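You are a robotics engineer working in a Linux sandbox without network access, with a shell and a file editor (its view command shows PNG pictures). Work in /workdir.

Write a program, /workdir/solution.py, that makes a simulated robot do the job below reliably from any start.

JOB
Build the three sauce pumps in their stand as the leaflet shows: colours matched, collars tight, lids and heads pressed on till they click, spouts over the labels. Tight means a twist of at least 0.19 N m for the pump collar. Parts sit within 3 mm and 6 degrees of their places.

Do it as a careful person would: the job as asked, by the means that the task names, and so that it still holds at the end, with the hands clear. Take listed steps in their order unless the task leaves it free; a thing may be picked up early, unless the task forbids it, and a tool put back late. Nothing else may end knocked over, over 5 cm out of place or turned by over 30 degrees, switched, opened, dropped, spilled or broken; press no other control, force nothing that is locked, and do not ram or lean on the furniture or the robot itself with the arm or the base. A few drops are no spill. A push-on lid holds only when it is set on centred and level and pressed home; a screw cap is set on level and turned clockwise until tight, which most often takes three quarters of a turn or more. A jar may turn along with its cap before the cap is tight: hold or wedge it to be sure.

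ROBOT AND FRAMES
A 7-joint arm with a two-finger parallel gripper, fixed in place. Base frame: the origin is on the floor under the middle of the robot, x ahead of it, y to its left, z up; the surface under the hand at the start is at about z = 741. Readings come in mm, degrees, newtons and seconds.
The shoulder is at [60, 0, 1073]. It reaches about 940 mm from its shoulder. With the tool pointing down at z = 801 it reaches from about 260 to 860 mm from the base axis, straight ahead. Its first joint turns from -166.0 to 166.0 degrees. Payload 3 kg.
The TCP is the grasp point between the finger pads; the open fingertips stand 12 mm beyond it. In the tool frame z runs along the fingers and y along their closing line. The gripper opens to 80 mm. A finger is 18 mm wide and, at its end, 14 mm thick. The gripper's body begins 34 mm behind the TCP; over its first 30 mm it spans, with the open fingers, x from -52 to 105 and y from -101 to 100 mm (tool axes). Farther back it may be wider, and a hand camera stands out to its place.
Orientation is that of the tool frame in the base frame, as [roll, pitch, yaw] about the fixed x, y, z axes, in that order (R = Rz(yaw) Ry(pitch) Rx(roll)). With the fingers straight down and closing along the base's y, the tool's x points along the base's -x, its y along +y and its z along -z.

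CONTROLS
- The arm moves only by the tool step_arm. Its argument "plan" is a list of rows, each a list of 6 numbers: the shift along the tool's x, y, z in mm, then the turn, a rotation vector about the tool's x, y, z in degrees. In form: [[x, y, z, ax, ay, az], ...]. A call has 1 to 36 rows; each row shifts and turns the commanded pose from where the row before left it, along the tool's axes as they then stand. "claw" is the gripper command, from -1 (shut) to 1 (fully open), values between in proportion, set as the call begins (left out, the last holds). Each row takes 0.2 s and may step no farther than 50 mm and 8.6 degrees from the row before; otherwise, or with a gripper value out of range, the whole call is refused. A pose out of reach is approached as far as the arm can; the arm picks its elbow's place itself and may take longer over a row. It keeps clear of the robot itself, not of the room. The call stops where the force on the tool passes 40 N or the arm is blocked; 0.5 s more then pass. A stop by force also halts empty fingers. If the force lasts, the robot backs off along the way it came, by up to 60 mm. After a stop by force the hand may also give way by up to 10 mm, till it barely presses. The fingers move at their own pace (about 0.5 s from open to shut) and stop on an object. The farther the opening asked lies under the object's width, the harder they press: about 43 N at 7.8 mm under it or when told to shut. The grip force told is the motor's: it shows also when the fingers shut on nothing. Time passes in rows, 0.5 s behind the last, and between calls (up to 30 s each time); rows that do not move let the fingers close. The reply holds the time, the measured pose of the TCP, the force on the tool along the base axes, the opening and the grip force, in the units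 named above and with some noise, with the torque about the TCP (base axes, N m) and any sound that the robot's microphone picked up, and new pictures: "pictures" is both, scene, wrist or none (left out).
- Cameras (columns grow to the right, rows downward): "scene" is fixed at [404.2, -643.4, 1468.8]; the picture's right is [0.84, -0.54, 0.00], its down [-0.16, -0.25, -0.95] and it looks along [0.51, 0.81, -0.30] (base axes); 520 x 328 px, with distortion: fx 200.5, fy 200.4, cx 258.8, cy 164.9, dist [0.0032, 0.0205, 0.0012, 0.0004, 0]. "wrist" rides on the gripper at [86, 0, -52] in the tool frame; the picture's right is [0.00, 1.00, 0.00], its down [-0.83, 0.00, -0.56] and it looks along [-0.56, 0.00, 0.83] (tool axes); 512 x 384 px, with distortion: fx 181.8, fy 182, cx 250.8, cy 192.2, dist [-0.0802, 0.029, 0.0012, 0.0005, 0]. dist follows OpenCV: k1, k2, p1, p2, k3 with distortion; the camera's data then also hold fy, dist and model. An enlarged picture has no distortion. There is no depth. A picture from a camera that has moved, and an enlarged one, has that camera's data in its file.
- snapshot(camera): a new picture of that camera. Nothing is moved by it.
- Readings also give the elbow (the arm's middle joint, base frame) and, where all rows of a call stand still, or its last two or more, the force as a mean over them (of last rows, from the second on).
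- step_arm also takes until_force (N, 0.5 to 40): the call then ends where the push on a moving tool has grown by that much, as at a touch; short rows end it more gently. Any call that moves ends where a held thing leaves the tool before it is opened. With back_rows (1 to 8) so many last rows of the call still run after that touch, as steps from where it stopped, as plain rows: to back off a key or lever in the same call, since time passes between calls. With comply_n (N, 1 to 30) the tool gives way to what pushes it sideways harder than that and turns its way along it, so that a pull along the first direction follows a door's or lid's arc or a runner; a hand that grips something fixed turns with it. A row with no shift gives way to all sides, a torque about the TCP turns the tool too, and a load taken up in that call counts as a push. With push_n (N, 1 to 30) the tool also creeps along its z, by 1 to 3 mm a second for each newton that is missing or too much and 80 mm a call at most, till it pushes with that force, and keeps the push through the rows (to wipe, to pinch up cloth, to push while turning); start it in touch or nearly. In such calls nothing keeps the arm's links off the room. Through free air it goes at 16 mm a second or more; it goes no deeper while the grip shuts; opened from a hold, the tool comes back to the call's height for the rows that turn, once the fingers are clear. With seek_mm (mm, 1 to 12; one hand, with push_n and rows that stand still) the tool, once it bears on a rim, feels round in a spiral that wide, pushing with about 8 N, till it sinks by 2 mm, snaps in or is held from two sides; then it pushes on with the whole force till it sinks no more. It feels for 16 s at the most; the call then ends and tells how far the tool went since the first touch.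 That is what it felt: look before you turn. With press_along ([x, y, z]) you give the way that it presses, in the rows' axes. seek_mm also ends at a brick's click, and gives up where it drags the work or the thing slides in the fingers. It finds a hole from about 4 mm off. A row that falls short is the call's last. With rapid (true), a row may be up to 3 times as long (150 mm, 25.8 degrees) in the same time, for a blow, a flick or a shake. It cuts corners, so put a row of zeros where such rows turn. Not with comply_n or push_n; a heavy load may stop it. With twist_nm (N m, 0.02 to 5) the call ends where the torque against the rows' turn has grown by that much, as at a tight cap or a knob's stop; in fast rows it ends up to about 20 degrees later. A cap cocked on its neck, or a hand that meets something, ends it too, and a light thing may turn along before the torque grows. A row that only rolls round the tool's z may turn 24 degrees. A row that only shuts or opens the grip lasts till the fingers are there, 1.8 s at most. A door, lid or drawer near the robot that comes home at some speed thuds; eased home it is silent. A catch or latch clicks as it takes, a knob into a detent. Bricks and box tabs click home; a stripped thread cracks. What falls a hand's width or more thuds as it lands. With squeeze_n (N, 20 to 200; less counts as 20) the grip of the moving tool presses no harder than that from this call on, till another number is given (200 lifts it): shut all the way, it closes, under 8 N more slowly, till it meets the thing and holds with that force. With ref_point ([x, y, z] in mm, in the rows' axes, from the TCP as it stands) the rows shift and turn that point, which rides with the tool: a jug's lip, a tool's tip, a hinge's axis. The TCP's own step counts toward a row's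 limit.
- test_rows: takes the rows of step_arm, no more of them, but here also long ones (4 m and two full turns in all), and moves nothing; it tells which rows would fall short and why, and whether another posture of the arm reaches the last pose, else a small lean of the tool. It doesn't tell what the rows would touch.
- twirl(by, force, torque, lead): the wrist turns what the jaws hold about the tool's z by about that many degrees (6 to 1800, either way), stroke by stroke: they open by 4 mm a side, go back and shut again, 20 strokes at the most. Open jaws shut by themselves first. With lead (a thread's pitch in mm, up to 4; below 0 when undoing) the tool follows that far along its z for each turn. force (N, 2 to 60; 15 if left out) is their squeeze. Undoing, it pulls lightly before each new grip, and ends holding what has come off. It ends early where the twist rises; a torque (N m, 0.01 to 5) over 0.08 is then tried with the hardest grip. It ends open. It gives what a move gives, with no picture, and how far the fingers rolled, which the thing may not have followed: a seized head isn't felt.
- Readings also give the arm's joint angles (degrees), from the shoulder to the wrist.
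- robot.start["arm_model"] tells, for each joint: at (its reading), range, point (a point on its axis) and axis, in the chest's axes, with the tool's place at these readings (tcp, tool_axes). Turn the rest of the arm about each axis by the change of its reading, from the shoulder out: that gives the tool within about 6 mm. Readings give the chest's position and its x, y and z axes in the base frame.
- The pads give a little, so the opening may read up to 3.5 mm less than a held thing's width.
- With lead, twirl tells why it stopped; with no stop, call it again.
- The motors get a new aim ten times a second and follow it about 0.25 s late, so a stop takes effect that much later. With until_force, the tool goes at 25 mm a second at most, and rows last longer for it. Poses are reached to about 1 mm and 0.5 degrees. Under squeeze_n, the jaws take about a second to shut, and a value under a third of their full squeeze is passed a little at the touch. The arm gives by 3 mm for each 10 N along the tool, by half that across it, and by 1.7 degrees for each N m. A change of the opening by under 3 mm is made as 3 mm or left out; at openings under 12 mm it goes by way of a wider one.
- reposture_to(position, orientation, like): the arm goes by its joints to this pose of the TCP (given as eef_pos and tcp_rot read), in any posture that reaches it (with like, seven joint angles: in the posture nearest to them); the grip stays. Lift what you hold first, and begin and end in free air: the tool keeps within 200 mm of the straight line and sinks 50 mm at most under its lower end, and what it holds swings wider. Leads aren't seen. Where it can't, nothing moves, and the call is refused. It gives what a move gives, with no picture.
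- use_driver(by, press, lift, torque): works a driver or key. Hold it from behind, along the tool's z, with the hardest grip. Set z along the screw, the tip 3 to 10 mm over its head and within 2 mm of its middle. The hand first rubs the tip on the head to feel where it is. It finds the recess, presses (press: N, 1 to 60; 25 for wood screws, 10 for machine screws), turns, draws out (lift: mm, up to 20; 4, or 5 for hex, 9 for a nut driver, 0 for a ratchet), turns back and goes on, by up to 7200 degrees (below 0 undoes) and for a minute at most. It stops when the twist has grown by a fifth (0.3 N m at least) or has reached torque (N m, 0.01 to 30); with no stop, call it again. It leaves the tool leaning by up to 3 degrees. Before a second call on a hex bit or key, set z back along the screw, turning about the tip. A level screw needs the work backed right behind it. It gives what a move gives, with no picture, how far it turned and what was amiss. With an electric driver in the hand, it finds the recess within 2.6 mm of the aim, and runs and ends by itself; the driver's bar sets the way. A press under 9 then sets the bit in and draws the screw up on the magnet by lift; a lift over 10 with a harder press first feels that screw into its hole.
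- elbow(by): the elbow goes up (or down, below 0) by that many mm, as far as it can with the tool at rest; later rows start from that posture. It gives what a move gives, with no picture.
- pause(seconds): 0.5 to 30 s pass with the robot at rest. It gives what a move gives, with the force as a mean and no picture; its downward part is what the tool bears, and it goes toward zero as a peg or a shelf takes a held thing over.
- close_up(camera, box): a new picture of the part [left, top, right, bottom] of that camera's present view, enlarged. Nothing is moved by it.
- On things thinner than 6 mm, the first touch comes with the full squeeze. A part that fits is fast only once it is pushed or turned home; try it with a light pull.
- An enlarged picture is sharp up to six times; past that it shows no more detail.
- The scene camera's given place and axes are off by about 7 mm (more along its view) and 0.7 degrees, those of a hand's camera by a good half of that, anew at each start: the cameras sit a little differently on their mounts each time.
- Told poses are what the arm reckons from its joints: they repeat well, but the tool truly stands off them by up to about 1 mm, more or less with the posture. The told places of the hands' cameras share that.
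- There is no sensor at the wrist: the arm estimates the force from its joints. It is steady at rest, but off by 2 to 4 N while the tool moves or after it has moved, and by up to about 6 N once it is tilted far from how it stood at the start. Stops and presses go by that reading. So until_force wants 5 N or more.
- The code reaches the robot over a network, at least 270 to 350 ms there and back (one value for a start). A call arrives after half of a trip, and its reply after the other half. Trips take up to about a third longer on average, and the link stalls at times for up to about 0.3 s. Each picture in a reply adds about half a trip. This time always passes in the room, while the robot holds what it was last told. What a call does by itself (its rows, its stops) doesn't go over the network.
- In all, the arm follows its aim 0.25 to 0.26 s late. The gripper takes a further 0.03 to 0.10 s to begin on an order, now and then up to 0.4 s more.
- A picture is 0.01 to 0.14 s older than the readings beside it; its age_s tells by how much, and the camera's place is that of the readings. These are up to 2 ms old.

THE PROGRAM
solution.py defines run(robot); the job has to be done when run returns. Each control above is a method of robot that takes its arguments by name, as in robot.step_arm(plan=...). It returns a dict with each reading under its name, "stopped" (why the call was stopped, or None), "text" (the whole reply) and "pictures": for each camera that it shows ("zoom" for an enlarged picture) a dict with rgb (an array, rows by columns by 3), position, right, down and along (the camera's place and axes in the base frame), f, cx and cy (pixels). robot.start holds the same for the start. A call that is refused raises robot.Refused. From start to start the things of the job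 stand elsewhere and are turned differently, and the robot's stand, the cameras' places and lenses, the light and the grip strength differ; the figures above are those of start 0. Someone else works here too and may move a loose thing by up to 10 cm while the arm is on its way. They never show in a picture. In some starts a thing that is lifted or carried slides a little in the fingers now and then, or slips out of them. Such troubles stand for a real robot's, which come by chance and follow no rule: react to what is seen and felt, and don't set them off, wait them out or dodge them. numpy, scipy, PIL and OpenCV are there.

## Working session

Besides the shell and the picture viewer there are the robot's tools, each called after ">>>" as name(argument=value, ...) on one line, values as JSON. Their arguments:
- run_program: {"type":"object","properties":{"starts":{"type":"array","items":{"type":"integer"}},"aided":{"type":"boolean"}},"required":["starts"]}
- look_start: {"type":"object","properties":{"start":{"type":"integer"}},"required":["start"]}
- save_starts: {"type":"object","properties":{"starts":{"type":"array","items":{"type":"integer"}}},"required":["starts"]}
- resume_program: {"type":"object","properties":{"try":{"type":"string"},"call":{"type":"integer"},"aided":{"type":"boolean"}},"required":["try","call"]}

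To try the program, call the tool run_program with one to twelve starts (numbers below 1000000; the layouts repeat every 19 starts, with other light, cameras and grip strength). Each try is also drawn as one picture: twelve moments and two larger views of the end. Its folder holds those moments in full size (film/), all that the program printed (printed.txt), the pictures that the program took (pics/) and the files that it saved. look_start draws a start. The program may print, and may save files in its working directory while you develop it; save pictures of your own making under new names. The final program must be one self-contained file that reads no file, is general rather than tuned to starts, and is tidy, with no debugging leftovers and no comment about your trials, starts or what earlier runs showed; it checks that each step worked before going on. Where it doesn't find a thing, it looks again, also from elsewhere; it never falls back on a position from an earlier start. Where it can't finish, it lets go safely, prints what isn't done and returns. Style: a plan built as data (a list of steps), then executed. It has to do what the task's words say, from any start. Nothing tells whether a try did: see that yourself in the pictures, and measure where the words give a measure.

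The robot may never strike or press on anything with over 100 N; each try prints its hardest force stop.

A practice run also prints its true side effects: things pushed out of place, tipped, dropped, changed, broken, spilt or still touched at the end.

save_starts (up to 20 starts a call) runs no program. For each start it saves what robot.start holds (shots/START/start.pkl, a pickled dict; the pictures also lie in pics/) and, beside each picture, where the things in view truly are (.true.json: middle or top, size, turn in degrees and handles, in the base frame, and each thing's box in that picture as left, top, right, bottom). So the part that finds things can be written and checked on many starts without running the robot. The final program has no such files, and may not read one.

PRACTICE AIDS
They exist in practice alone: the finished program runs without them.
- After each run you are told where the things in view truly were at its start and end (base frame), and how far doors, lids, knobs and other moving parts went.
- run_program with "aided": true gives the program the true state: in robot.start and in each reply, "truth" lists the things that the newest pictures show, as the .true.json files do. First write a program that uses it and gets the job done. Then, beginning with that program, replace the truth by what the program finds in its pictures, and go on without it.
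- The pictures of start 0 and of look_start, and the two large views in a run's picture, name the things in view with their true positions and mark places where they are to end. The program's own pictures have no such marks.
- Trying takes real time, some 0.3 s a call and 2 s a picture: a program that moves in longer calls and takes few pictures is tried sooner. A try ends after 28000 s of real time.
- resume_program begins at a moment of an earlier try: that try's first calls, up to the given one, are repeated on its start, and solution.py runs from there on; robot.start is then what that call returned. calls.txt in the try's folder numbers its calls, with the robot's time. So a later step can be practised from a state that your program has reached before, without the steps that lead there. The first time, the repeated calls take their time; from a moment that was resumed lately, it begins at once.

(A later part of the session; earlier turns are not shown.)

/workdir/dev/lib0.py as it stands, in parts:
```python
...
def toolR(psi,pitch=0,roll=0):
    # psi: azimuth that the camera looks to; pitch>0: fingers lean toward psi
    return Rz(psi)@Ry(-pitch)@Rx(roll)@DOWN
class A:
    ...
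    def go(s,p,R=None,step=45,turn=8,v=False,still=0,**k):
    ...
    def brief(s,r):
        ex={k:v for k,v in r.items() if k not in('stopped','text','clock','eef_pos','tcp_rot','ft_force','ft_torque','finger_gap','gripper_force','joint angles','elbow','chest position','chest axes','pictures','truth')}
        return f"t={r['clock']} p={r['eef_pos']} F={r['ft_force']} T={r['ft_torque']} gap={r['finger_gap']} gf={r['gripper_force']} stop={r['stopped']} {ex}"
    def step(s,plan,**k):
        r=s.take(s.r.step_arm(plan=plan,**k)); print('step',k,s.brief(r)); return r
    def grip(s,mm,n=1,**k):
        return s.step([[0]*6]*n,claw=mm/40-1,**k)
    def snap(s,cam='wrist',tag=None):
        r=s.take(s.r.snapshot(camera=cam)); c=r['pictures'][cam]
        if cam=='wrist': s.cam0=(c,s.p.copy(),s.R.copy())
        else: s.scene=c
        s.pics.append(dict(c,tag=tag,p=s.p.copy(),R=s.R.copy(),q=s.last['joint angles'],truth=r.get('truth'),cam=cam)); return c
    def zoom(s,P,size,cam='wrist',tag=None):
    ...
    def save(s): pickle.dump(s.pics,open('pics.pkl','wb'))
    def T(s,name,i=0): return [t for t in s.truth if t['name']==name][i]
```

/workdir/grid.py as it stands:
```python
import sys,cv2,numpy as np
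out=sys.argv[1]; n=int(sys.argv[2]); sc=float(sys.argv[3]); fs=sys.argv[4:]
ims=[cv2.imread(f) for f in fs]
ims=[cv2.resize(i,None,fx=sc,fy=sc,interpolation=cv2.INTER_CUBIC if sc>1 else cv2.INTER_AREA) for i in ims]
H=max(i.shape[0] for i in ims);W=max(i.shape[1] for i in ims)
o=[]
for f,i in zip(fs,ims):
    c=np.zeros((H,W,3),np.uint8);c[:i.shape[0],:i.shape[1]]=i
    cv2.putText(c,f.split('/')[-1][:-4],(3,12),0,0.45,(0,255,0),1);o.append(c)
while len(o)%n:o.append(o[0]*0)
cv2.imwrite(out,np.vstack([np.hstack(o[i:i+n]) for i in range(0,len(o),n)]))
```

View /workdir/v/a.png

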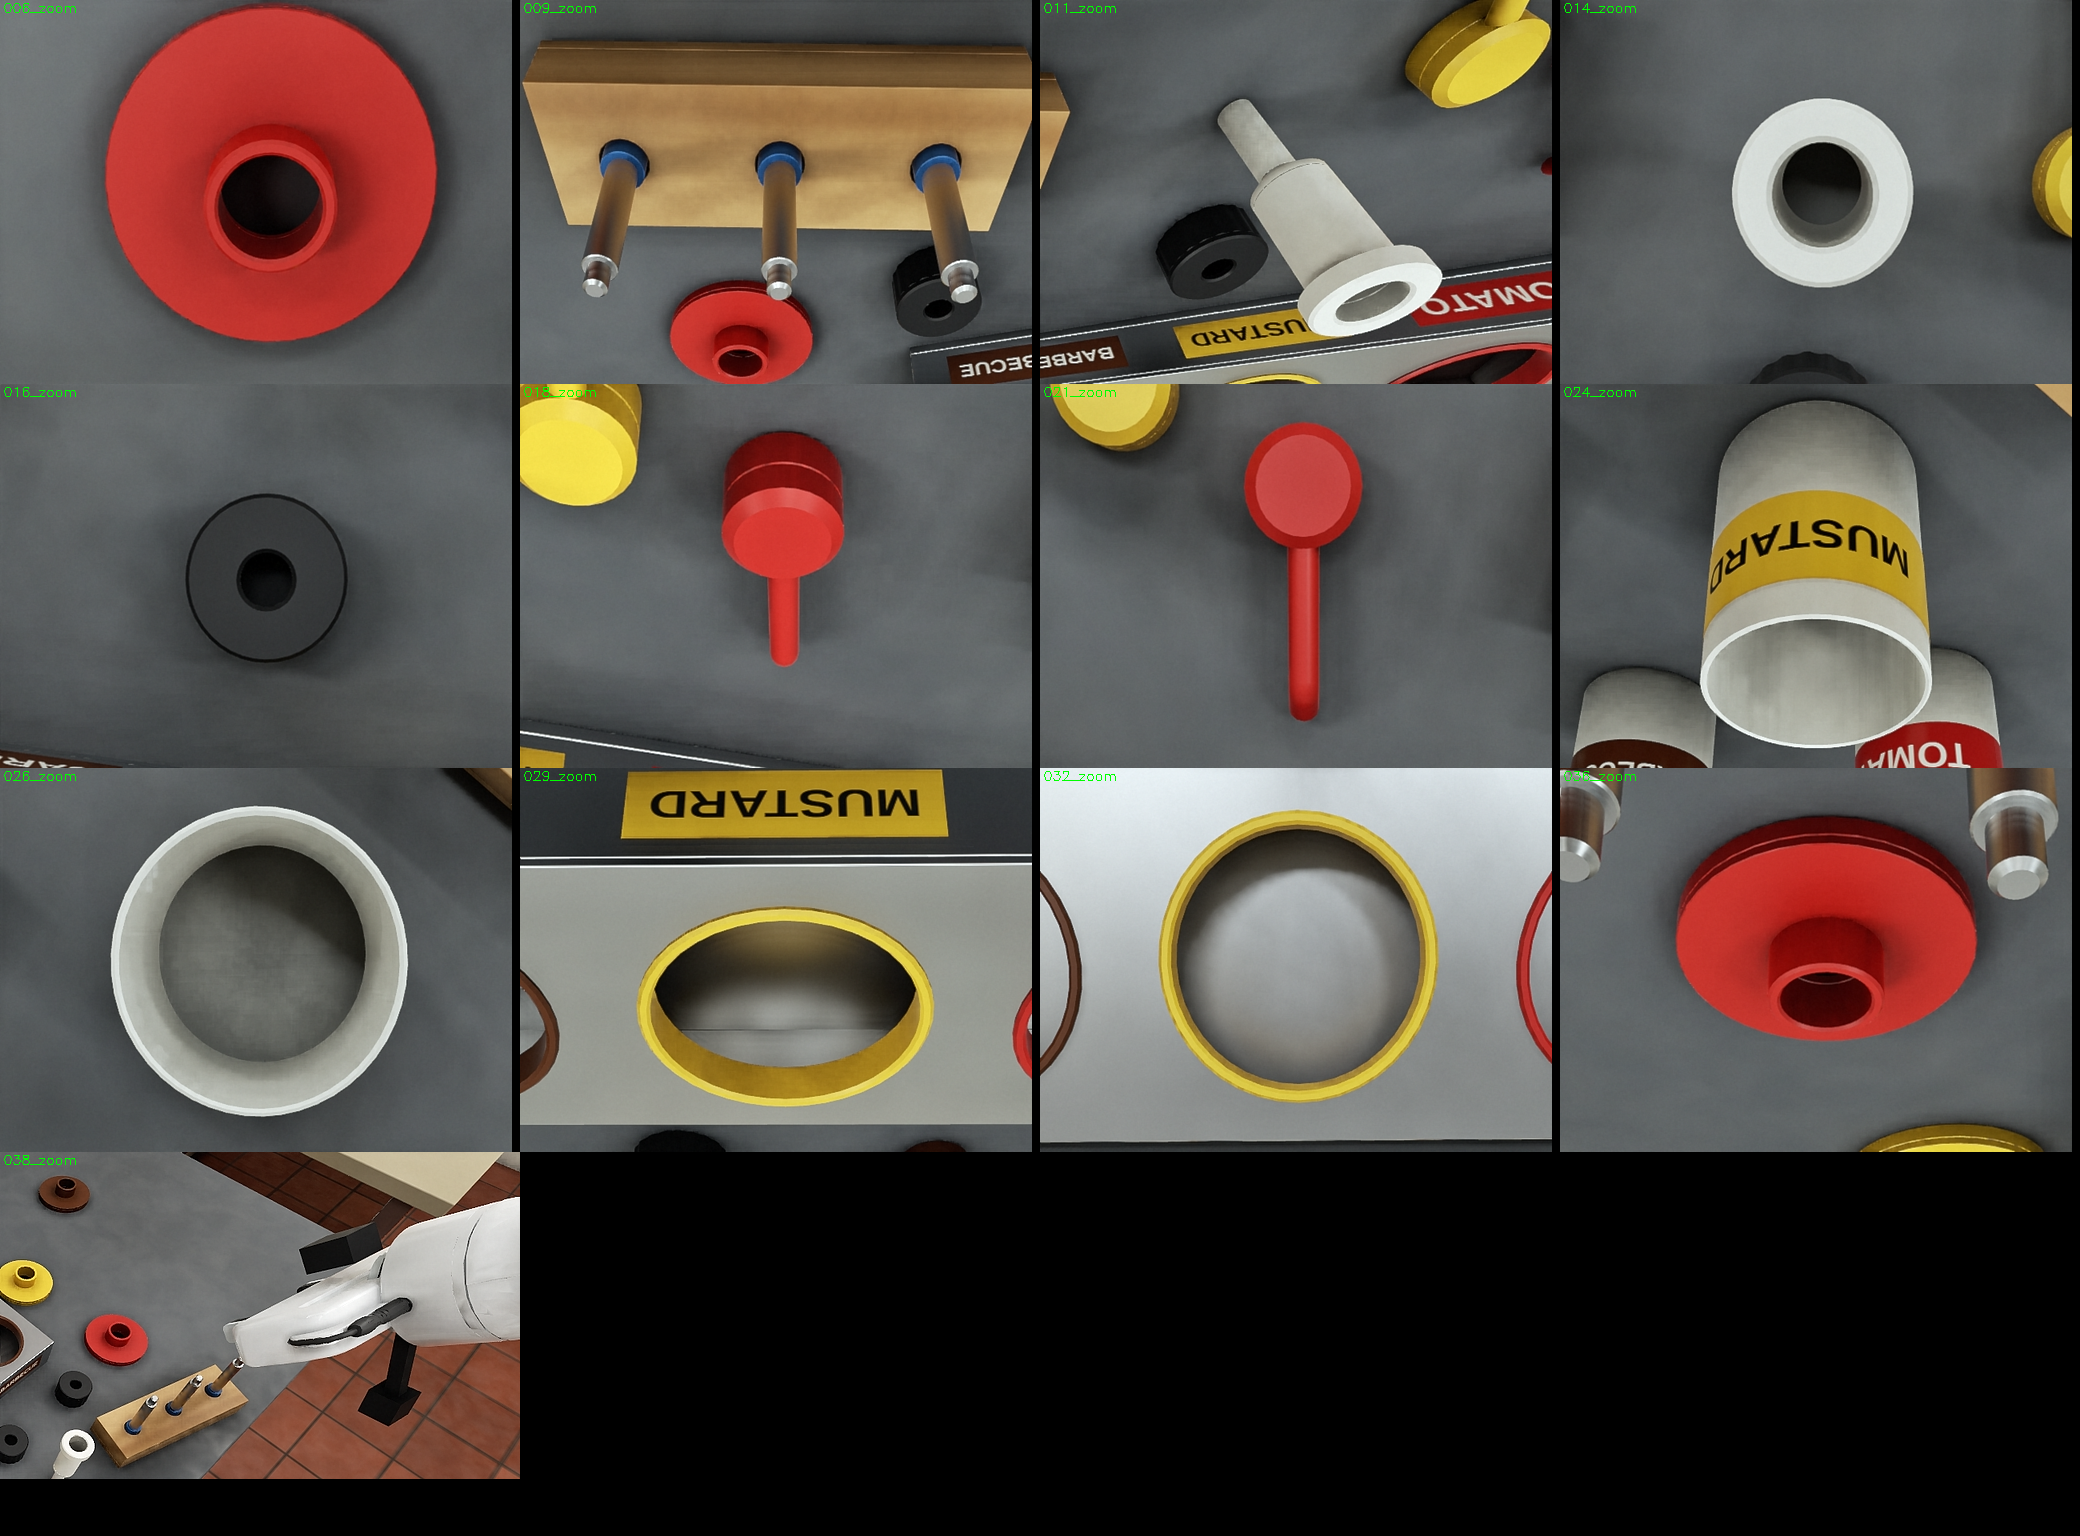

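```bash
cd /workdir && cat > dev/meas.py <<'E'
import pickle,numpy as np,cv2
from scipy.optimize import least_squares
from scipy.ndimage import map_coordinates,gaussian_filter,maximum_filter
def axes(c): 
    M=np.array([c['right'],c['down'],c['along']]); u,_,v=np.linalg.svd(M); return u@v
def proj(c,P):
    X=(np.asarray(P,float)-c['position'])@axes(c).T
    return X[...,:2]/X[...,2:]*c['f']+[c['cx'],c['cy']]
def back(c,uv,z):
    uv=np.asarray(uv,float); d=np.concatenate([(uv-[c['cx'],c['cy']])/c['f'],np.ones(uv.shape[:-1]+(1,))],-1)@axes(c)
    return c['position']+d*((z-c['position'][2])/d[...,2:])
def circ(C,r,a): return np.stack([C[0]+r*np.cos(a),C[1]+r*np.sin(a),C[2]+0*a],-1)
def edges(c,C,r,a,w=3):
    uv=proj(c,circ(C,r,a)); t=proj(c,circ(C,r,a+.01))-uv; n=np.stack([t[:,1],-t[:,0]],1); n/=np.linalg.norm(n,axis=1)[:,None]
    s=np.arange(-w,w+.01,.25); p=uv[:,None]+n[:,None]*s[None,:,None]
    im=gaussian_filter(c['rgb'].astype(float),(.7,.7,0))
    v=np.stack([map_coordinates(im[...,k],[p[...,1],p[...,0]],order=3,mode='nearest') for k in range(3)],-1)
    g=np.linalg.norm(np.gradient(v,axis=1),axis=-1); i=g.argmax(1)
    return p[np.arange(len(a)),i]
def fit_pts(c,uv,r=None,z=None,xy=None,z0=800):
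    P=back(c,uv,z or z0); x0=[*P[:,:2].mean(0),z or z0,np.linalg.norm(P-P.mean(0),axis=1).mean()]
    def f(x):
        P=back(c,uv,x[2]); e=list(np.linalg.norm(P[:,:2]-x[:2],axis=1)-x[3])
        if r: e.append(100*(x[3]-r))
        if z: e.append(100*(x[2]-z))
        if xy is not None: e+=list(100*(x[:2]-xy))
        return e
    o=least_squares(f,x0); o=least_squares(f,o.x,loss='soft_l1',f_scale=.1); return o.x,np.median(np.abs(o.fun))
def fit(c,pts,half=0,w=2.5,**k):
    x,_=fit_pts(c,np.array(pts,float),**k)
    for it in range(2):
        a0=np.arctan2(*(c['position'][:2]-x[:2])[::-1])
        a=np.linspace(0,2*np.pi,90,endpoint=False) if not half else a0+np.linspace(-1.4,1.4,50)+(np.pi if half<0 else 0)
        x,e=fit_pts(c,edges(c,x[:3],x[3],a,w),z0=x[2],**k)
    return x,e
if __name__=='__main__':
    P=[p for p in pickle.load(open('runs/004_start6/pics.pkl','rb')) if 'box' in p]
    def G(i,pts): return [(x-520*(i%4),y-384*(i//4)) for x,y in pts]
    def do(name,i,ref,r,others):
        x,e=fit(P[i],G(i,ref),r=r); print(name,np.round(x,2),round(e,2))
        for n,pts,half,dz in others:
            k=dict(xy=x[:2]) if dz is None else dict(z=x[2]+dz)
            y,e=fit(P[i],G(i,pts),half,w=1.5,**k); print('    ',n,'r=%.2f dz=%.2f'%(y[3],y[2]-x[2]),np.round(y[:2]-x[:2],2),round(e,2))
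    do('lid top',0,[(106,175),(437,175),(270,4),(270,342)],41.5,[('neck out',[(204,205),(336,205),(270,271)],-1,15),('neck in',[(217,206),(323,206),(270,153),(270,260)],0,15)])
    do('lid side',11,[(1677,940),(1977,940),(1827,842),(1827,1041)],41.5,[('neck base',[(1772,950),(1827,917),(1882,950)],1,None),('neck top',[(1770,997),(1827,963),(1884,997)],1,None),('neck in',[(1781,999),(1827,972),(1872,999),(1827,1027)],0,None),('bottom',[(1684,905),(1827,815),(1970,905)],1,None)])
    do('barrel top',3,[(1732,193),(1913,193),(1822,98),(1822,287)],16,[('cham',[(1772,195),(1879,195),(1825,136),(1825,249)],0,1),('in',[(1778,195),(1873,195),(1825,245)],-1,0)])
    do('collar',4,[(186,577),(348,577),(267,493),(267,662)],21,[('top',[(189,577),(344,577),(267,497),(267,659)],0,1),('cham',[(237,580),(297,580),(267,548),(267,611)],0,1),('in',[(241,580),(292,580),(267,553),(267,606)],0,0)])
    do('head',6,[(1245,485),(1362,485),(1303,422),(1303,547)],15,[('top',[(1256,485),(1351,485),(1303,435),(1303,536)],0,3)])
    do('jar',8,[(111,961),(408,961),(260,806),(260,1116)],38,[('in',[(120,961),(399,961),(260,815),(260,1108)],0,0),('floor',[(160,953),(365,953),(262,846),(262,1061)],0,-92)])
    do('ring',10,[(1159,955),(1438,955),(1298,810),(1298,1102)],44,[('in',[(1177,955),(1420,955),(1298,829),(1298,1083)],0,0),('cham',[(1172,955),(1425,955),(1298,824),(1298,1091)],0,0)])
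    def onaxis(i,x,pts):
        c=P[i]; d=c['position'][:2]-x[:2]; d/=np.linalg.norm(d); n=np.array([*d,0])
        for nm,p,off in pts:
            ray=back(c,G(i,[p])[0],700)-c['position']; t=(x[:3]+n*off-c['position'])@n/(ray@n); Q=c['position']+t*ray-x[:3]
            print('    ',nm,'side %.1f dz %.1f'%(Q@np.cross([0,0,1],n),Q[2]))
    x,e=fit(P[2],G(2,[(1307,322),(1345,336),(1400,318),(1441,275),(1410,262),(1350,282)]),r=15.3); print('barrel',x,e)
    onaxis(2,x,[('body l',(1298,277),0),('body r',(1381,243),0),('body l end',(1253,200),0),('body r end',(1324,164),0),('tube l',(1256,182),0),('tube r',(1293,159),0),('tube l end',(1218,121),0),('tube r end',(1250,102),0),('flange',(1298,303),0),('flange',(1430,251),0)])
    x,e=fit(P[1],G(1,[(761,272),(797,272),(779,258)]),half=1,z=755+93-10); print('plunger',x,e)
    onaxis(1,x,[('rod',(761,272),0),('rod',(797,272),0),('tip',(767,289),0),('tip',(792,289),0),('top',(779,293),0),('blue',(758,172),0),('blue',(801,172),0),('hole',(755,163),0),('hole',(805,163),0),('rodb',(763,176),0)])
    x,e=fit(P[5],G(5,[(734,541),(831,541),(783,507),(783,576)]),r=12); print('head',x,e)
    onaxis(5,x,[('cham',(783,488),15),('line',(783,463),15),('bot',(783,431),15),('l',(722,530),0),('l',(726,468),0),('tip',(785,667),-60)])
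    x,e=fit(P[7],G(7,[(1701,683),(1932,683),(1816,614),(1816,748)]),r=38); print('jar',x,e)
    onaxis(7,x,[('band top',(1816,577),38),('band bot',(1816,490),38),('bot',(1816,401),38),('l',(1721,470),0),('r',(1915,470),0)])
    x,e=fit(P[9],G(9,[(640,1010),(932,1010),(785,911),(785,1106)]),r=43.5); print('ring',x,e)
    onaxis(9,x,[('edge',(785,864),56),('edge2',(785,856),56),('label top',(785,837),56),('label bot',(785,770),56),('label l',(621,838),56),('label r',(948,836),56),('sleeve bot',(785,1067),-39),('far',(785,1124),-56)])
    c=P[6]; print(back(c,G(6,[(1303,485),(1303,720),(1288,600),(1320,600)]),765))
    c=P[10]; print(back(c,G(10,[(1082,970),(1159,955),(1438,955),(1516,970)]),796))
    c=P[1]; print(back(c,G(1,[(523,82),(568,224),(989,231),(624,162),(780,163),(937,165)]),749+32))
E
python3 dev/meas.py
```

```text
lid top [493.57 251.5  750.12  41.5 ] 0.07
     neck out r=15.29 dz=15.00 [0.41 0.01] 0.01
     neck in r=12.56 dz=15.00 [ 0.19 -0.17] 0.02
lid side [496.43 253.87 753.45  41.5 ] 0.19
     neck base r=15.85 dz=0.21 [ 0. -0.] 0.1
     neck top r=15.71 dz=14.88 [ 0. -0.] 0.16
     neck in r=12.43 dz=15.22 [ 0. -0.] 0.1
     bottom r=40.50 dz=-9.84 [ 0. -0.] 0.18
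barrel top [277.06 353.42 854.08  16.  ] 0.0
     cham r=9.38 dz=1.00 [-0.63  0.01] 0.11
     in r=8.16 dz=0.00 [-0.23  0.79] 0.09
collar [323.53 405.64 764.79  21.  ] 0.02
     top r=20.05 dz=1.00 [0.03 0.02] 0.0
     cham r=7.76 dz=1.00 [0.03 0.  ] 0.0
     in r=6.72 dz=0.00 [-0.02 -0.03] 0.06
head [193.27 448.28 760.44  15.  ] 0.01
     top r=11.98 dz=3.00 [ 0.03 -0.04] 0.01
jar [134.34 657.43 836.53  38.  ] 0.01
     in r=35.89 dz=0.00 [ 0.01 -0.01] 0.01
     floor r=36.01 dz=-92.00 [-0.95  0.47] 0.01
ring [382.65 509.08 779.81  44.  ] 0.1
     in r=38.40 dz=0.00 [-0.33 -0.2 ] 0.01
     cham r=40.17 dz=0.00 [0.07 0.14] 0.01
barrel [277.89248496 339.99867625 866.18340649  15.29998493] 0.2582188384149209
     body l side 10.5 dz -19.7
     body r side -9.3 dz -17.0
     body l end side 9.2 dz -58.2
     body r end side -10.7 dz -55.1
     tube l side 5.7 dz -64.8
     tube r side -5.6 dz -64.6
     tube l end side 4.7 dz -103.7
     tube r end side -5.9 dz -101.5
     flange side 14.0 dz -10.8
     flange side -15.9 dz -7.3
plunger [367.10026644 206.60835743 838.00000003   5.74094123] 0.008824789615076156
     rod side 5.6 dz 0.5
     rod side -5.8 dz 0.8
     tip side 3.7 dz 8.1
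     tip side -4.1 dz 8.3
     top side -0.0 dz 9.9
     blue side 7.2 dz -51.4
     blue side -8.5 dz -50.8
     hole side 8.4 dz -56.9
     hole side -10.1 dz -56.2
     rodb side 5.3 dz -49.0
head [196.40343691 452.50896149 766.47717901  11.99999017] 0.07205707373235626
     cham side -0.3 dz -2.8
     line side -0.3 dz -10.8
     bot side -0.4 dz -21.3
     l side 14.7 dz -4.8
     l side 14.1 dz -25.7
     tip side -0.7 dz -9.3
jar [135.3046944  661.79782095 839.51786417  37.99999526] 0.18788274646396275
     band top side -0.2 dz -13.5
     band bot side -0.3 dz -48.8
     bot side -0.4 dz -90.8
     l side 37.1 dz -104.0
     r side -39.2 dz -103.1
ring [389.76316023 516.55492921 786.44629462  43.49999468] 0.15547225164200995
     edge side -0.0 dz -3.5
     edge2 side -0.1 dz -6.3
     label top side -0.1 dz -12.9
     label bot side -0.2 dz -37.7
     label l side 41.4 dz -13.4
     label r side -41.0 dz -12.4
     sleeve bot side 0.5 dz -12.7
     far side 0.7 dz -0.9
[[193.16087204 448.13023676 765.        ]
 [224.1910266  498.16256689 765.        ]
 [211.09623117 469.66606548 765.        ]
 [204.05472501 474.06215483 765.        ]]
[[426.57956001 461.69244472 796.        ]
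 [407.92396373 476.15364479 796.        ]
 [352.73412907 537.93722186 796.        ]
 [340.24758651 558.33571305 796.        ]]
[[380.76948434 118.09982722 781.        ]
 [431.71862128 144.02514026 781.        ]
 [353.74921073 298.76705902 781.        ]
 [393.59134286 156.20088629 781.        ]
 [366.93690915 207.54489741 781.        ]
 [340.46937123 259.41091502 781.        ]]
```

```bash
cd /workdir && cat >> dev/lib0.py <<'E'
    def fine(s,p,R=None,n=3,tol=.3,**k):
        R=s.R if R is None else R
        for i in range(n):
            r=s.go(p,R,**k)
            if np.linalg.norm(s.p-p)<tol or r['stopped']: break
        return r
E
sed -i 's/,.pictures.,.truth.)}/,"pictures","truth","joints allow a turn about the tool'"'"'s z of")}/' dev/lib0.py
cat > dev/e2.py <<'E'
def run(robot):
    a=A(robot); a.snap()
    R=toolR(80); Z=749.4
    a.go([135,658,950],R)
    for i in range(2): a.step([[0]*6])
    for d in (.3,.3,.3,-.3,-.3,-.3,1,1,-1,-1,-1,3,-3):
        print(d, end=' '); a.step([[0,d,0,0,0,0]])
    a.fine([135,658,Z+95+20],R,n=5,tol=.15)
    a.zoom([135,658,Z+95],90)
    a.go([135,658,Z+95-15],R,until_force=8,v=True)
    a.grip(0,squeeze_n=25)
    print(a.last['text'])
    a.snap()
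    a.go([135,658,Z+95-15+70],R)
    a.zoom(a.p,90)
    print(a.T('mustard jar'))
    R2=toolR(42)
    a.go([384,508,Z+95-15+70],R2)
    a.fine([384,508,Z+95-15+55],R2)
    a.zoom(a.p-[0,0,70],110)
    print(a.T('mustard jar'))
    a.go([384,508,Z+95-15-4],R2,until_force=8,v=True)
    a.grip(80)
    a.go([384,508,Z+200],R2)
    a.zoom([384,508,Z+95],100)
    print(a.T('mustard jar'),a.T('sauce stand'))
    # lid
    L=np.array(a.T('mustard jar lid')['centre']); R=toolR(34)
    a.go([L[0],L[1],Z+200],R,claw=.3)
    a.fine([L[0],L[1],Z+50],R)
    a.go([L[0],L[1],Z+15],R,until_force=6)
    a.go([L[0],L[1],Z+23.5],R)
    a.grip(0,squeeze_n=200)
    a.go([L[0],L[1],Z+150],R)
    a.zoom(a.p,90); print(a.T('mustard jar lid'))
    J=np.array(a.T('mustard jar')['centre'])
    a.go([J[0],J[1],Z+150],R2)
    a.fine([J[0],J[1],Z+130],R2)
    a.zoom(a.p,90); print(a.T('mustard jar lid'))
    a.go([J[0],J[1],Z+105],R2,until_force=6,v=True)
    a.zoom(a.p,90); print(a.T('mustard jar lid'))
    a.step([[0]*6]*8,push_n=28); print(a.last['text'])
    a.zoom(a.p,90); print(a.T('mustard jar lid'))
    a.grip(50)
    a.go([J[0],J[1],Z+200],R2)
    a.zoom([384,508,Z+95],100); print(a.T('mustard jar lid'))
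    a.zoom([384,508,Z+95],150,'scene')
    a.save()
E
cat dev/lib0.py dev/e2.py > solution.py
```

```text
(no output)
```

>>> run_program(starts=[6], aided=true)

```text
start 6: the program ran to its end; ended at 75 s after 60 calls; force stops 0; side effects: pump jar mustard is still touched; picture: runs/005_start6/film.png
truly, at the start (base frame, mm): sauce stand middle [384.0, 508.0, 773.0], turned -48.0 degrees; tomato jar middle [101.0, 801.0, 797.0], turned 29.0 degrees; pump barrel middle [278.0, 353.0, 806.0], turned -178.0 degrees; pump plunger middle [342.0, 261.0, 802.0], turned -63.0 degrees; mustard jar middle [135.0, 658.0, 797.0], turned 179.0 degrees; pump barrel middle [379.0, 761.0, 806.0], turned -67.0 degrees; pump plunger middle [369.0, 207.0, 802.0], turned -63.0 degrees; barbecue jar middle [257.0, 792.0, 797.0], turned -20.0 degrees; pump barrel middle [32.0, 512.0, 806.0], turned 167.0 degrees; pump plunger middle [396.0, 154.0, 802.0], turned -63.0 degrees; tomato jar lid middle [493.0, 249.0, 762.0], turned 136.0 degrees; pump collar middle [524.0, 572.0, 762.0], turned 119.0 degrees; tomato pump head middle [207.0, 467.0, 760.0], turned 148.0 degrees; mustard jar lid middle [597.0, 367.0, 762.0], turned 128.0 degrees; pump collar middle [325.0, 405.0, 762.0], turned -67.0 degrees; mustard pump head middle [208.0, 383.0, 760.0], turned -38.0 degrees
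truly, at the end (base frame, mm): sauce stand middle [384.0, 508.0, 773.0], turned -48.0 degrees; tomato jar middle [101.0, 801.0, 797.0], turned 29.0 degrees; pump barrel middle [278.0, 353.0, 806.0], turned -178.0 degrees; pump plunger middle [342.0, 261.0, 802.0], turned -63.0 degrees; mustard jar middle [385.0, 509.0, 927.0], turned 141.0 degrees; pump barrel middle [379.0, 761.0, 806.0], turned -67.0 degrees; pump plunger middle [369.0, 207.0, 802.0], turned -63.0 degrees; barbecue jar middle [257.0, 792.0, 797.0], turned -20.0 degrees; pump barrel middle [32.0, 512.0, 806.0], turned 167.0 degrees; pump plunger middle [396.0, 154.0, 802.0], turned -63.0 degrees; tomato jar lid middle [493.0, 249.0, 762.0], turned 136.0 degrees; pump collar middle [524.0, 572.0, 762.0], turned 119.0 degrees; tomato pump head middle [207.0, 467.0, 760.0], turned 148.0 degrees; mustard jar lid middle [639.0, 328.0, 762.0], turned 124.0 degrees; pump collar middle [325.0, 405.0, 762.0], turned -67.0 degrees; mustard pump head middle [208.0, 383.0, 760.0], turned -38.0 degrees
.2] T=[-0.02, 0.04, 0.06] gap=0.0 gf=20.7 stop=None {} {}
go [384.  509.  879.4] err [-0.3  0.3 -0.9] [ 0.1 -0.1  0. ] t=58.9 p=[383.7, 509.3, 878.5] F=[-1.5, 1.6, 0.0] T=[-0.01, -0.1, 0.1] gap=0.0 gf=21.2 stop=None {} {}
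go [384.  509.  879.4] err [-0.3  0.1  0.5] [-0.2  0.2  0. ] t=59.9 p=[383.7, 509.1, 879.9] F=[-0.4, -0.2, -0.1] T=[0.1, 0.02, 0.08] gap=0.0 gf=21.3 stop=None {} {}
{'name': 'mustard jar lid', 'centre': [639.0, 328.0, 762.0], 'size': [83.0, 83.0, 25.0], 'yaw': 124.0, 'tilt': 0, 'foot_top_z': [749.0, 774.0]}
go [384.  509.  854.4] err [ 0.2 -0.1 -0.1] [ 0.1 -0.1  0. ] t=62.2 p=[384.2, 508.9, 854.3] F=[-1.1, -0.2, 0.2] T=[0.08, -0.04, 0.12] gap=0.0 gf=20.6 stop=None {} {'until_force': 6}
clock: 62.2
eef_pos: [384.2, 508.9, 854.3]
tcp_rot: [-179.9, 0.1, -138.0]
ft_force: [-1.1, -0.2, 0.2]
ft_torque: [0.08, -0.04, 0.12]
finger_gap: 0.0
gripper_force: 20.6
joint angles: [49.9, 27.3, 7.8, 115.6, -6.1, 37.4, 19.7]
elbow: [192.0, 173.9, 1315.9]
joints allow a turn about the tool's z of: [140.0, -260.0]
chest position: [-0.0, 0.1, 1073.1]
chest axes: [[1.0, 0.0, 0.0], [0.0, 1.0, 0.0], [0.0, 0.0, 1.0]]
{'name': 'mustard jar lid', 'centre': [639.0, 328.0, 762.0], 'size': [83.0, 83.0, 25.0], 'yaw': 124.0, 'tilt': 0, 'foot_top_z': [749.0, 774.0]}
step {'push_n': 28} t=65.2 p=[384.2, 509.5, 816.2] F=[-4.8, -5.5, 19.2] T=[0.07, -0.07, 0.19] gap=0.0 gf=21.3 stop=None {'mean force': [-1.7, -0.77, 4.65]}
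clock: 65.2
eef_pos: [384.2, 509.5, 816.2]
tcp_rot: [-179.9, 0.5, -138.0]
ft_force: [-4.8, -5.5, 19.2]
mean force: [-1.7, -0.77, 4.65]
ft_torque: [0.07, -0.07, 0.19]
finger_gap: 0.0
gripper_force: 21.3
joint angles: [50.4, 31.9, 7.1, 115.2, -7.3, 32.9, 20.5]
elbow: [203.1, 189.1, 1298.1]
joints allow a turn about the tool's z of: [140.0, -260.0]
chest position: [-0.3, -0.3, 1073.1]
chest axes: [[1.0, 0.0, 0.0003], [0.0, 1.0, 0.0004], [-0.0003, -0.0004, 1.0]]
{'name': 'mustard jar lid', 'centre': [639.0, 328.0, 762.0], 'size': [83.0, 83.0, 25.0], 'yaw': 124.0, 'tilt': 0, 'foot_top_z': [749.0, 774.0]}
step {'claw': 0.25} t=72.0 p=[384.0, 509.4, 816.3] F=[-3.5, -3.0, 2.7] T=[0.02, -0.22, 0.16] gap=15.8 gf=0.1 stop=None {'mean force': [-3.3, -2.84, 2.53]}
go [384.  509.  949.4] err [ 1.  -0.4 -8.9] [ 0.1  0.6 -0. ] t=73.4 p=[385.0, 508.6, 940.5] F=[-0.3, 0.5, -2.4] T=[0.0, -0.05, -0.01] gap=15.2 gf=0.1 stop=None {} {}
{'name': 'mustard jar lid', 'centre': [639.0, 328.0, 762.0], 'size': [83.0, 83.0, 25.0], 'yaw': 124.0, 'tilt': 0, 'foot_top_z': [749.0, 774.0]}
```

```bash
cd /workdir; R=$(ls -d runs/* | tail -1); grep -v -E '^(chest|elbow|joint|clock|eef|tcp|ft_|finger_|gripper_)' $R/printed.txt; python3 grid.py v/a.png 4 .9 $R/pics/*zoom.png $(ls $R/pics/*wrist.png | tail -1)
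```

```text
go [135 658 950] err [ 0.3  0.4 -0.1] [ 0.1  0.1 -0. ] t=3.2 p=[135.3, 658.4, 949.9] F=[0.3, 0.3, 0.3] T=[0.03, 0.02, 0.03] gap=80.0 gf=0.1 stop=None {} {}
step {} t=4.2 p=[134.9, 658.1, 949.9] F=[-0.4, -0.3, -0.1] T=[0.09, -0.03, 0.07] gap=80.0 gf=0.0 stop=None {'mean force': [-0.35, -0.36, -0.04]}
step {} t=5.2 p=[134.9, 658.1, 949.8] F=[-0.3, -0.3, 0.0] T=[0.1, -0.02, 0.07] gap=80.0 gf=0.0 stop=None {'mean force': [-0.34, -0.37, -0.04]}
0.3 step {} t=6.3 p=[134.9, 658.1, 949.8] F=[-0.4, -0.3, 0.0] T=[0.1, -0.03, 0.07] gap=80.0 gf=0.1 stop=None {}
0.3 step {} t=7.3 p=[134.9, 658.1, 949.9] F=[-0.3, -0.3, 0.0] T=[0.09, -0.02, 0.07] gap=80.0 gf=0.0 stop=None {}
0.3 step {} t=8.3 p=[133.9, 658.1, 949.8] F=[-0.5, -0.6, -0.2] T=[0.12, -0.06, 0.07] gap=80.0 gf=0.0 stop=None {}
-0.3 step {} t=9.4 p=[134.0, 658.1, 949.9] F=[-0.4, -0.6, -0.2] T=[0.14, -0.05, 0.07] gap=80.0 gf=0.2 stop=None {}
-0.3 step {} t=10.4 p=[135.2, 658.1, 949.9] F=[-0.4, 0.3, -0.5] T=[0.0, -0.02, 0.07] gap=80.0 gf=0.1 stop=None {}
-0.3 step {} t=11.4 p=[135.1, 658.1, 949.8] F=[-0.5, 0.3, -0.4] T=[0.0, -0.03, 0.06] gap=80.0 gf=0.0 stop=None {}
1 step {} t=12.5 p=[133.9, 658.1, 950.1] F=[-1.1, 0.3, -1.1] T=[-0.01, -0.08, 0.06] gap=80.0 gf=0.1 stop=None {}
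1 step {} t=13.5 p=[133.1, 658.3, 949.8] F=[-0.2, 1.4, -1.1] T=[-0.11, 0.01, 0.07] gap=80.0 gf=0.0 stop=None {}
-1 step {} t=14.5 p=[134.2, 658.0, 950.1] F=[-0.7, 0.5, -0.6] T=[-0.05, -0.05, 0.07] gap=80.0 gf=0.2 stop=None {}
-1 step {} t=15.6 p=[135.4, 658.2, 950.1] F=[-0.7, 0.4, -0.3] T=[-0.03, -0.05, 0.07] gap=80.0 gf=0.1 stop=None {}
-1 step {} t=16.6 p=[136.2, 658.3, 949.9] F=[-0.6, 0.5, -0.3] T=[-0.04, -0.06, 0.06] gap=80.0 gf=0.0 stop=None {}
3 step {} t=17.6 p=[132.9, 658.2, 950.0] F=[-1.4, 1.2, 0.3] T=[0.0, -0.18, 0.06] gap=80.0 gf=0.1 stop=None {}
-3 step {} t=18.7 p=[136.1, 658.0, 949.6] F=[-0.2, 0.8, 0.2] T=[-0.03, -0.09, 0.07] gap=80.0 gf=0.1 stop=None {}
go [135.  658.  864.4] err [ 0.  -0.3  0.3] [ 0.   0.2 -0. ] t=19.9 p=[135.0, 657.7, 864.7] F=[-0.2, -0.8, 0.7] T=[0.19, -0.02, 0.12] gap=80.0 gf=0.1 stop=None {} {}
go [135.  658.  864.4] err [-0.3 -0.7  0.1] [ 0.   0.1 -0. ] t=21.0 p=[134.7, 657.3, 864.5] F=[-0.5, -1.2, -0.1] T=[0.27, -0.06, 0.13] gap=80.0 gf=0.1 stop=None {} {}
go [135.  658.  864.4] err [0.5 0.3 0. ] [-0.1 -0.3 -0. ] t=22.0 p=[135.5, 658.3, 864.4] F=[-1.3, -1.5, 0.1] T=[0.28, -0.15, 0.1] gap=80.0 gf=0.1 stop=None {} {}
go [135.  658.  864.4] err [-0.5  0.4  0. ] [-0.   0.2 -0. ] t=23.0 p=[134.5, 658.4, 864.4] F=[-2.3, -0.8, -1.5] T=[0.26, -0.23, 0.09] gap=80.0 gf=0.0 stop=None {} {}
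go [135.  658.  864.4] err [0.5 0.4 0.3] [-0.   0.2 -0. ] t=24.0 p=[135.5, 658.4, 864.7] F=[-1.8, -0.2, -1.4] T=[0.2, -0.18, 0.07] gap=80.0 gf=0.0 stop=None {} {}
go [135.  658.  829.4] err [ 0.4 -0.6 -0.5] [-0.1 -0.3 -0. ] t=26.7 p=[135.4, 657.4, 828.9] F=[-1.0, 0.4, -0.9] T=[-0.01, -0.08, 0.1] gap=80.0 gf=0.0 stop=None {} {'until_force': 8}
step {'claw': -1.0, 'squeeze_n': 25} t=28.1 p=[135.4, 657.4, 829.1] F=[-1.0, 0.4, -0.9] T=[0.01, -0.07, 0.1] gap=74.7 gf=23.5 stop=None {'mean force': [-0.95, 0.36, -0.89]}
mean force: [-0.95, 0.36, -0.89]
go [135.  658.  899.4] err [-0.6 -0.2 -1. ] [-0.   0.1 -0. ] t=29.9 p=[134.4, 657.8, 898.4] F=[0.1, -0.3, -2.2] T=[-0.02, -0.01, 0.04] gap=74.7 gf=24.4 stop=None {} {}
{'name': 'mustard jar', 'centre': [134.0, 658.0, 867.0], 'size': [76.0, 76.0, 95.0], 'yaw': 179.0, 'tilt': 0, 'foot_top_z': [819.0, 915.0]}
go [384.  508.  899.4] err [0.8 0.8 1.3] [-0.  -0.1 -0. ] t=32.6 p=[384.8, 508.8, 900.7] F=[-0.7, -0.6, -1.3] T=[-0.01, 0.0, 0.0] gap=74.7 gf=23.6 stop=None {} {}
go [384.  508.  884.4] err [-0.5 -0.8  0.3] [ 0.1 -0.2 -0.2] t=33.6 p=[383.5, 507.2, 884.7] F=[0.2, -0.4, 0.0] T=[-0.03, -0.03, 0.08] gap=74.7 gf=24.0 stop=None {} {}
go [384.  508.  884.4] err [-0.7  0.1 -0.3] [ 0.1 -0.1  0.3] t=34.6 p=[383.3, 508.1, 884.1] F=[-0.5, 1.2, -1.4] T=[-0.18, -0.1, 0.06] gap=74.7 gf=24.1 stop=None {} {}
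go [384.  508.  884.4] err [0.5 0.3 0.4] [-0.3  0.2 -0.1] t=35.7 p=[384.5, 508.3, 884.8] F=[-1.0, 0.2, -1.4] T=[-0.04, -0.15, 0.1] gap=74.7 gf=23.9 stop=None {} {}
{'name': 'mustard jar', 'centre': [384.0, 508.0, 853.0], 'size': [76.0, 76.0, 95.0], 'yaw': 141.0, 'tilt': 1, 'foot_top_z': [805.0, 901.0]}
go [384.  508.  825.4] err [0.1 1.  9.3] [ 0.1 -0.1 -0.2] t=39.5 p=[384.1, 509.0, 834.7] F=[-0.4, -0.6, 0.1] T=[0.06, 0.01, 0.1] gap=74.7 gf=23.8 stop=stopped in row 2: the force on the tool changed by as much as was asked; the commanded pose now lies on the row's line, as far along as the tool got {'stopped in row 2': "the force on the tool changed by as much as was asked; the commanded pose now lies on the row's line, as far along as the tool got"} {'until_force': 8}
stopped in row 2: the force on the tool changed by as much as was asked; the commanded pose now lies on the row's line, as far along as the tool got
step {'claw': 1.0} t=40.5 p=[384.0, 508.0, 835.1] F=[-0.3, -0.3, -0.7] T=[0.02, 0.0, 0.08] gap=80.0 gf=0.2 stop=None {'mean force': [-0.27, -0.29, -0.74]}
go [384.  508.  949.4] err [-0.2  0.4  0.3] [0.1 0.3 0.3] t=41.9 p=[383.8, 508.4, 949.7] F=[0.3, 0.1, -1.2] T=[0.01, 0.02, -0.01] gap=80.0 gf=0.2 stop=None {} {}
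{'name': 'mustard jar', 'centre': [384.0, 509.0, 803.0], 'size': [76.0, 76.0, 95.0], 'yaw': 142.0, 'tilt': 0, 'foot_top_z': [755.0, 850.0]} {'name': 'sauce stand', 'centre': [384.0, 508.0, 773.0], 'size': [340.0, 112.0, 47.0], 'yaw': -48.0, 'tilt': 0, 'foot_top_z': [749.0, 796.0]}
go [597.  367.  949.4] err [ 0.3  0.7 -0.5] [-0.2  0.1 -0.1] t=44.4 p=[597.3, 367.7, 948.9] F=[-0.7, 0.8, 0.7] T=[-0.1, 0.06, 0.09] gap=52.1 gf=0.0 stop=None {} {'claw': 0.3}
go [597.  367.  799.4] err [ 0.9  0.1 -0.3] [ 0.2 -0.3  0. ] t=46.0 p=[597.9, 367.1, 799.1] F=[-0.7, 0.8, 1.0] T=[-0.04, -0.12, 0.0] gap=52.1 gf=0.0 stop=None {} {}
go [597.  367.  799.4] err [ 1.3 -0.1  0.6] [-0.1 -0.  -0. ] t=47.0 p=[598.3, 366.9, 800.0] F=[-1.7, 0.1, 1.8] T=[-0.02, -0.24, -0.01] gap=52.1 gf=0.1 stop=None {} {}
go [597.  367.  799.4] err [-0.5 -0.1 -0.9] [-0.1  0.1  0. ] t=48.1 p=[596.5, 366.9, 798.5] F=[-0.7, 0.6, 1.0] T=[-0.05, -0.15, 0.04] gap=52.1 gf=0.0 stop=None {} {}
go [597.  367.  764.4] err [-0.4  0.2  6.4] [ 0.3 -0.2  0. ] t=50.4 p=[596.6, 367.2, 770.8] F=[-1.6, 0.2, 0.6] T=[-0.01, -0.21, 0.05] gap=52.1 gf=0.0 stop=stopped in row 1: the force on the tool changed by as much as was asked; the commanded pose now lies on the row's line, as far along as the tool got {'stopped in row 1': "the force on the tool changed by as much as was asked; the commanded pose now lies on the row's line, as far along as the tool got"} {'until_force': 6}
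go [597.  367.  772.9] err [-0.1 -0.2 -0.1] [-0.1  0.2  0. ] t=51.4 p=[596.9, 366.8, 772.8] F=[-0.2, 0.7, -0.6] T=[-0.04, -0.07, 0.01] gap=52.1 gf=0.0 stop=None {} {}
step {'claw': -1.0, 'squeeze_n': 200} t=52.9 p=[597.0, 366.6, 772.8] F=[-0.1, 0.8, -0.6] T=[-0.04, -0.07, 0.01] gap=0.0 gf=21.3 stop=None {'mean force': [-0.12, 0.77, -0.55]}
go [597.  367.  899.4] err [-0.4 -0.6 -0.4] [-0.1 -0.  -0. ] t=54.3 p=[596.6, 366.4, 899.0] F=[-1.0, 0.4, 0.7] T=[0.04, -0.14, -0.02] gap=0.0 gf=21.1 stop=None {} {}
{'name': 'mustard jar lid', 'centre': [639.0, 328.0, 762.0], 'size': [83.0, 83.0, 25.0], 'yaw': 124.0, 'tilt': 0, 'foot_top_z': [749.0, 774.0]}
go [384.  509.  899.4] err [-0.6  0.8  0.3] [-0.  -0.1 -0. ] t=56.9 p=[383.4, 509.8, 899.7] F=[-0.5, 1.2, -0.5] T=[-0.09, -0.04, 0.08] gap=0.0 gf=20.7 stop=None {} {}
go [384.  509.  879.4] err [ 1.1 -0.8  0.3] [ 0.1 -0.1  0. ] t=57.9 p=[385.1, 508.2, 879.7] F=[-0.6, 1.2, -0.2] T=[-0.02, 0.04, 0.06] gap=0.0 gf=20.7 stop=None {} {}
go [384.  509.  879.4] err [-0.3  0.3 -0.9] [ 0.1 -0.1  0. ] t=58.9 p=[383.7, 509.3, 878.5] F=[-1.5, 1.6, 0.0] T=[-0.01, -0.1, 0.1] gap=0.0 gf=21.2 stop=None {} {}
go [384.  509.  879.4] err [-0.3  0.1  0.5] [-0.2  0.2  0. ] t=59.9 p=[383.7, 509.1, 879.9] F=[-0.4, -0.2, -0.1] T=[0.1, 0.02, 0.08] gap=0.0 gf=21.3 stop=None {} {}
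{'name': 'mustard jar lid', 'centre': [639.0, 328.0, 762.0], 'size': [83.0, 83.0, 25.0], 'yaw': 124.0, 'tilt': 0, 'foot_top_z': [749.0, 774.0]}
go [384.  509.  854.4] err [ 0.2 -0.1 -0.1] [ 0.1 -0.1  0. ] t=62.2 p=[384.2, 508.9, 854.3] F=[-1.1, -0.2, 0.2] T=[0.08, -0.04, 0.12] gap=0.0 gf=20.6 stop=None {} {'until_force': 6}
{'name': 'mustard jar lid', 'centre': [639.0, 328.0, 762.0], 'size': [83.0, 83.0, 25.0], 'yaw': 124.0, 'tilt': 0, 'foot_top_z': [749.0, 774.0]}
step {'push_n': 28} t=65.2 p=[384.2, 509.5, 816.2] F=[-4.8, -5.5, 19.2] T=[0.07, -0.07, 0.19] gap=0.0 gf=21.3 stop=None {'mean force': [-1.7, -0.77, 4.65]}
mean force: [-1.7, -0.77, 4.65]
{'name': 'mustard jar lid', 'centre': [639.0, 328.0, 762.0], 'size': [83.0, 83.0, 25.0], 'yaw': 124.0, 'tilt': 0, 'foot_top_z': [749.0, 774.0]}
step {'claw': 0.25} t=72.0 p=[384.0, 509.4, 816.3] F=[-3.5, -3.0, 2.7] T=[0.02, -0.22, 0.16] gap=15.8 gf=0.1 stop=None {'mean force': [-3.3, -2.84, 2.53]}
go [384.  509.  949.4] err [ 1.  -0.4 -8.9] [ 0.1  0.6 -0. ] t=73.4 p=[385.0, 508.6, 940.5] F=[-0.3, 0.5, -2.4] T=[0.0, -0.05, -0.01] gap=15.2 gf=0.1 stop=None {} {}
{'name': 'mustard jar lid', 'centre': [639.0, 328.0, 762.0], 'size': [83.0, 83.0, 25.0], 'yaw': 124.0, 'tilt': 0, 'foot_top_z': [749.0, 774.0]}
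```

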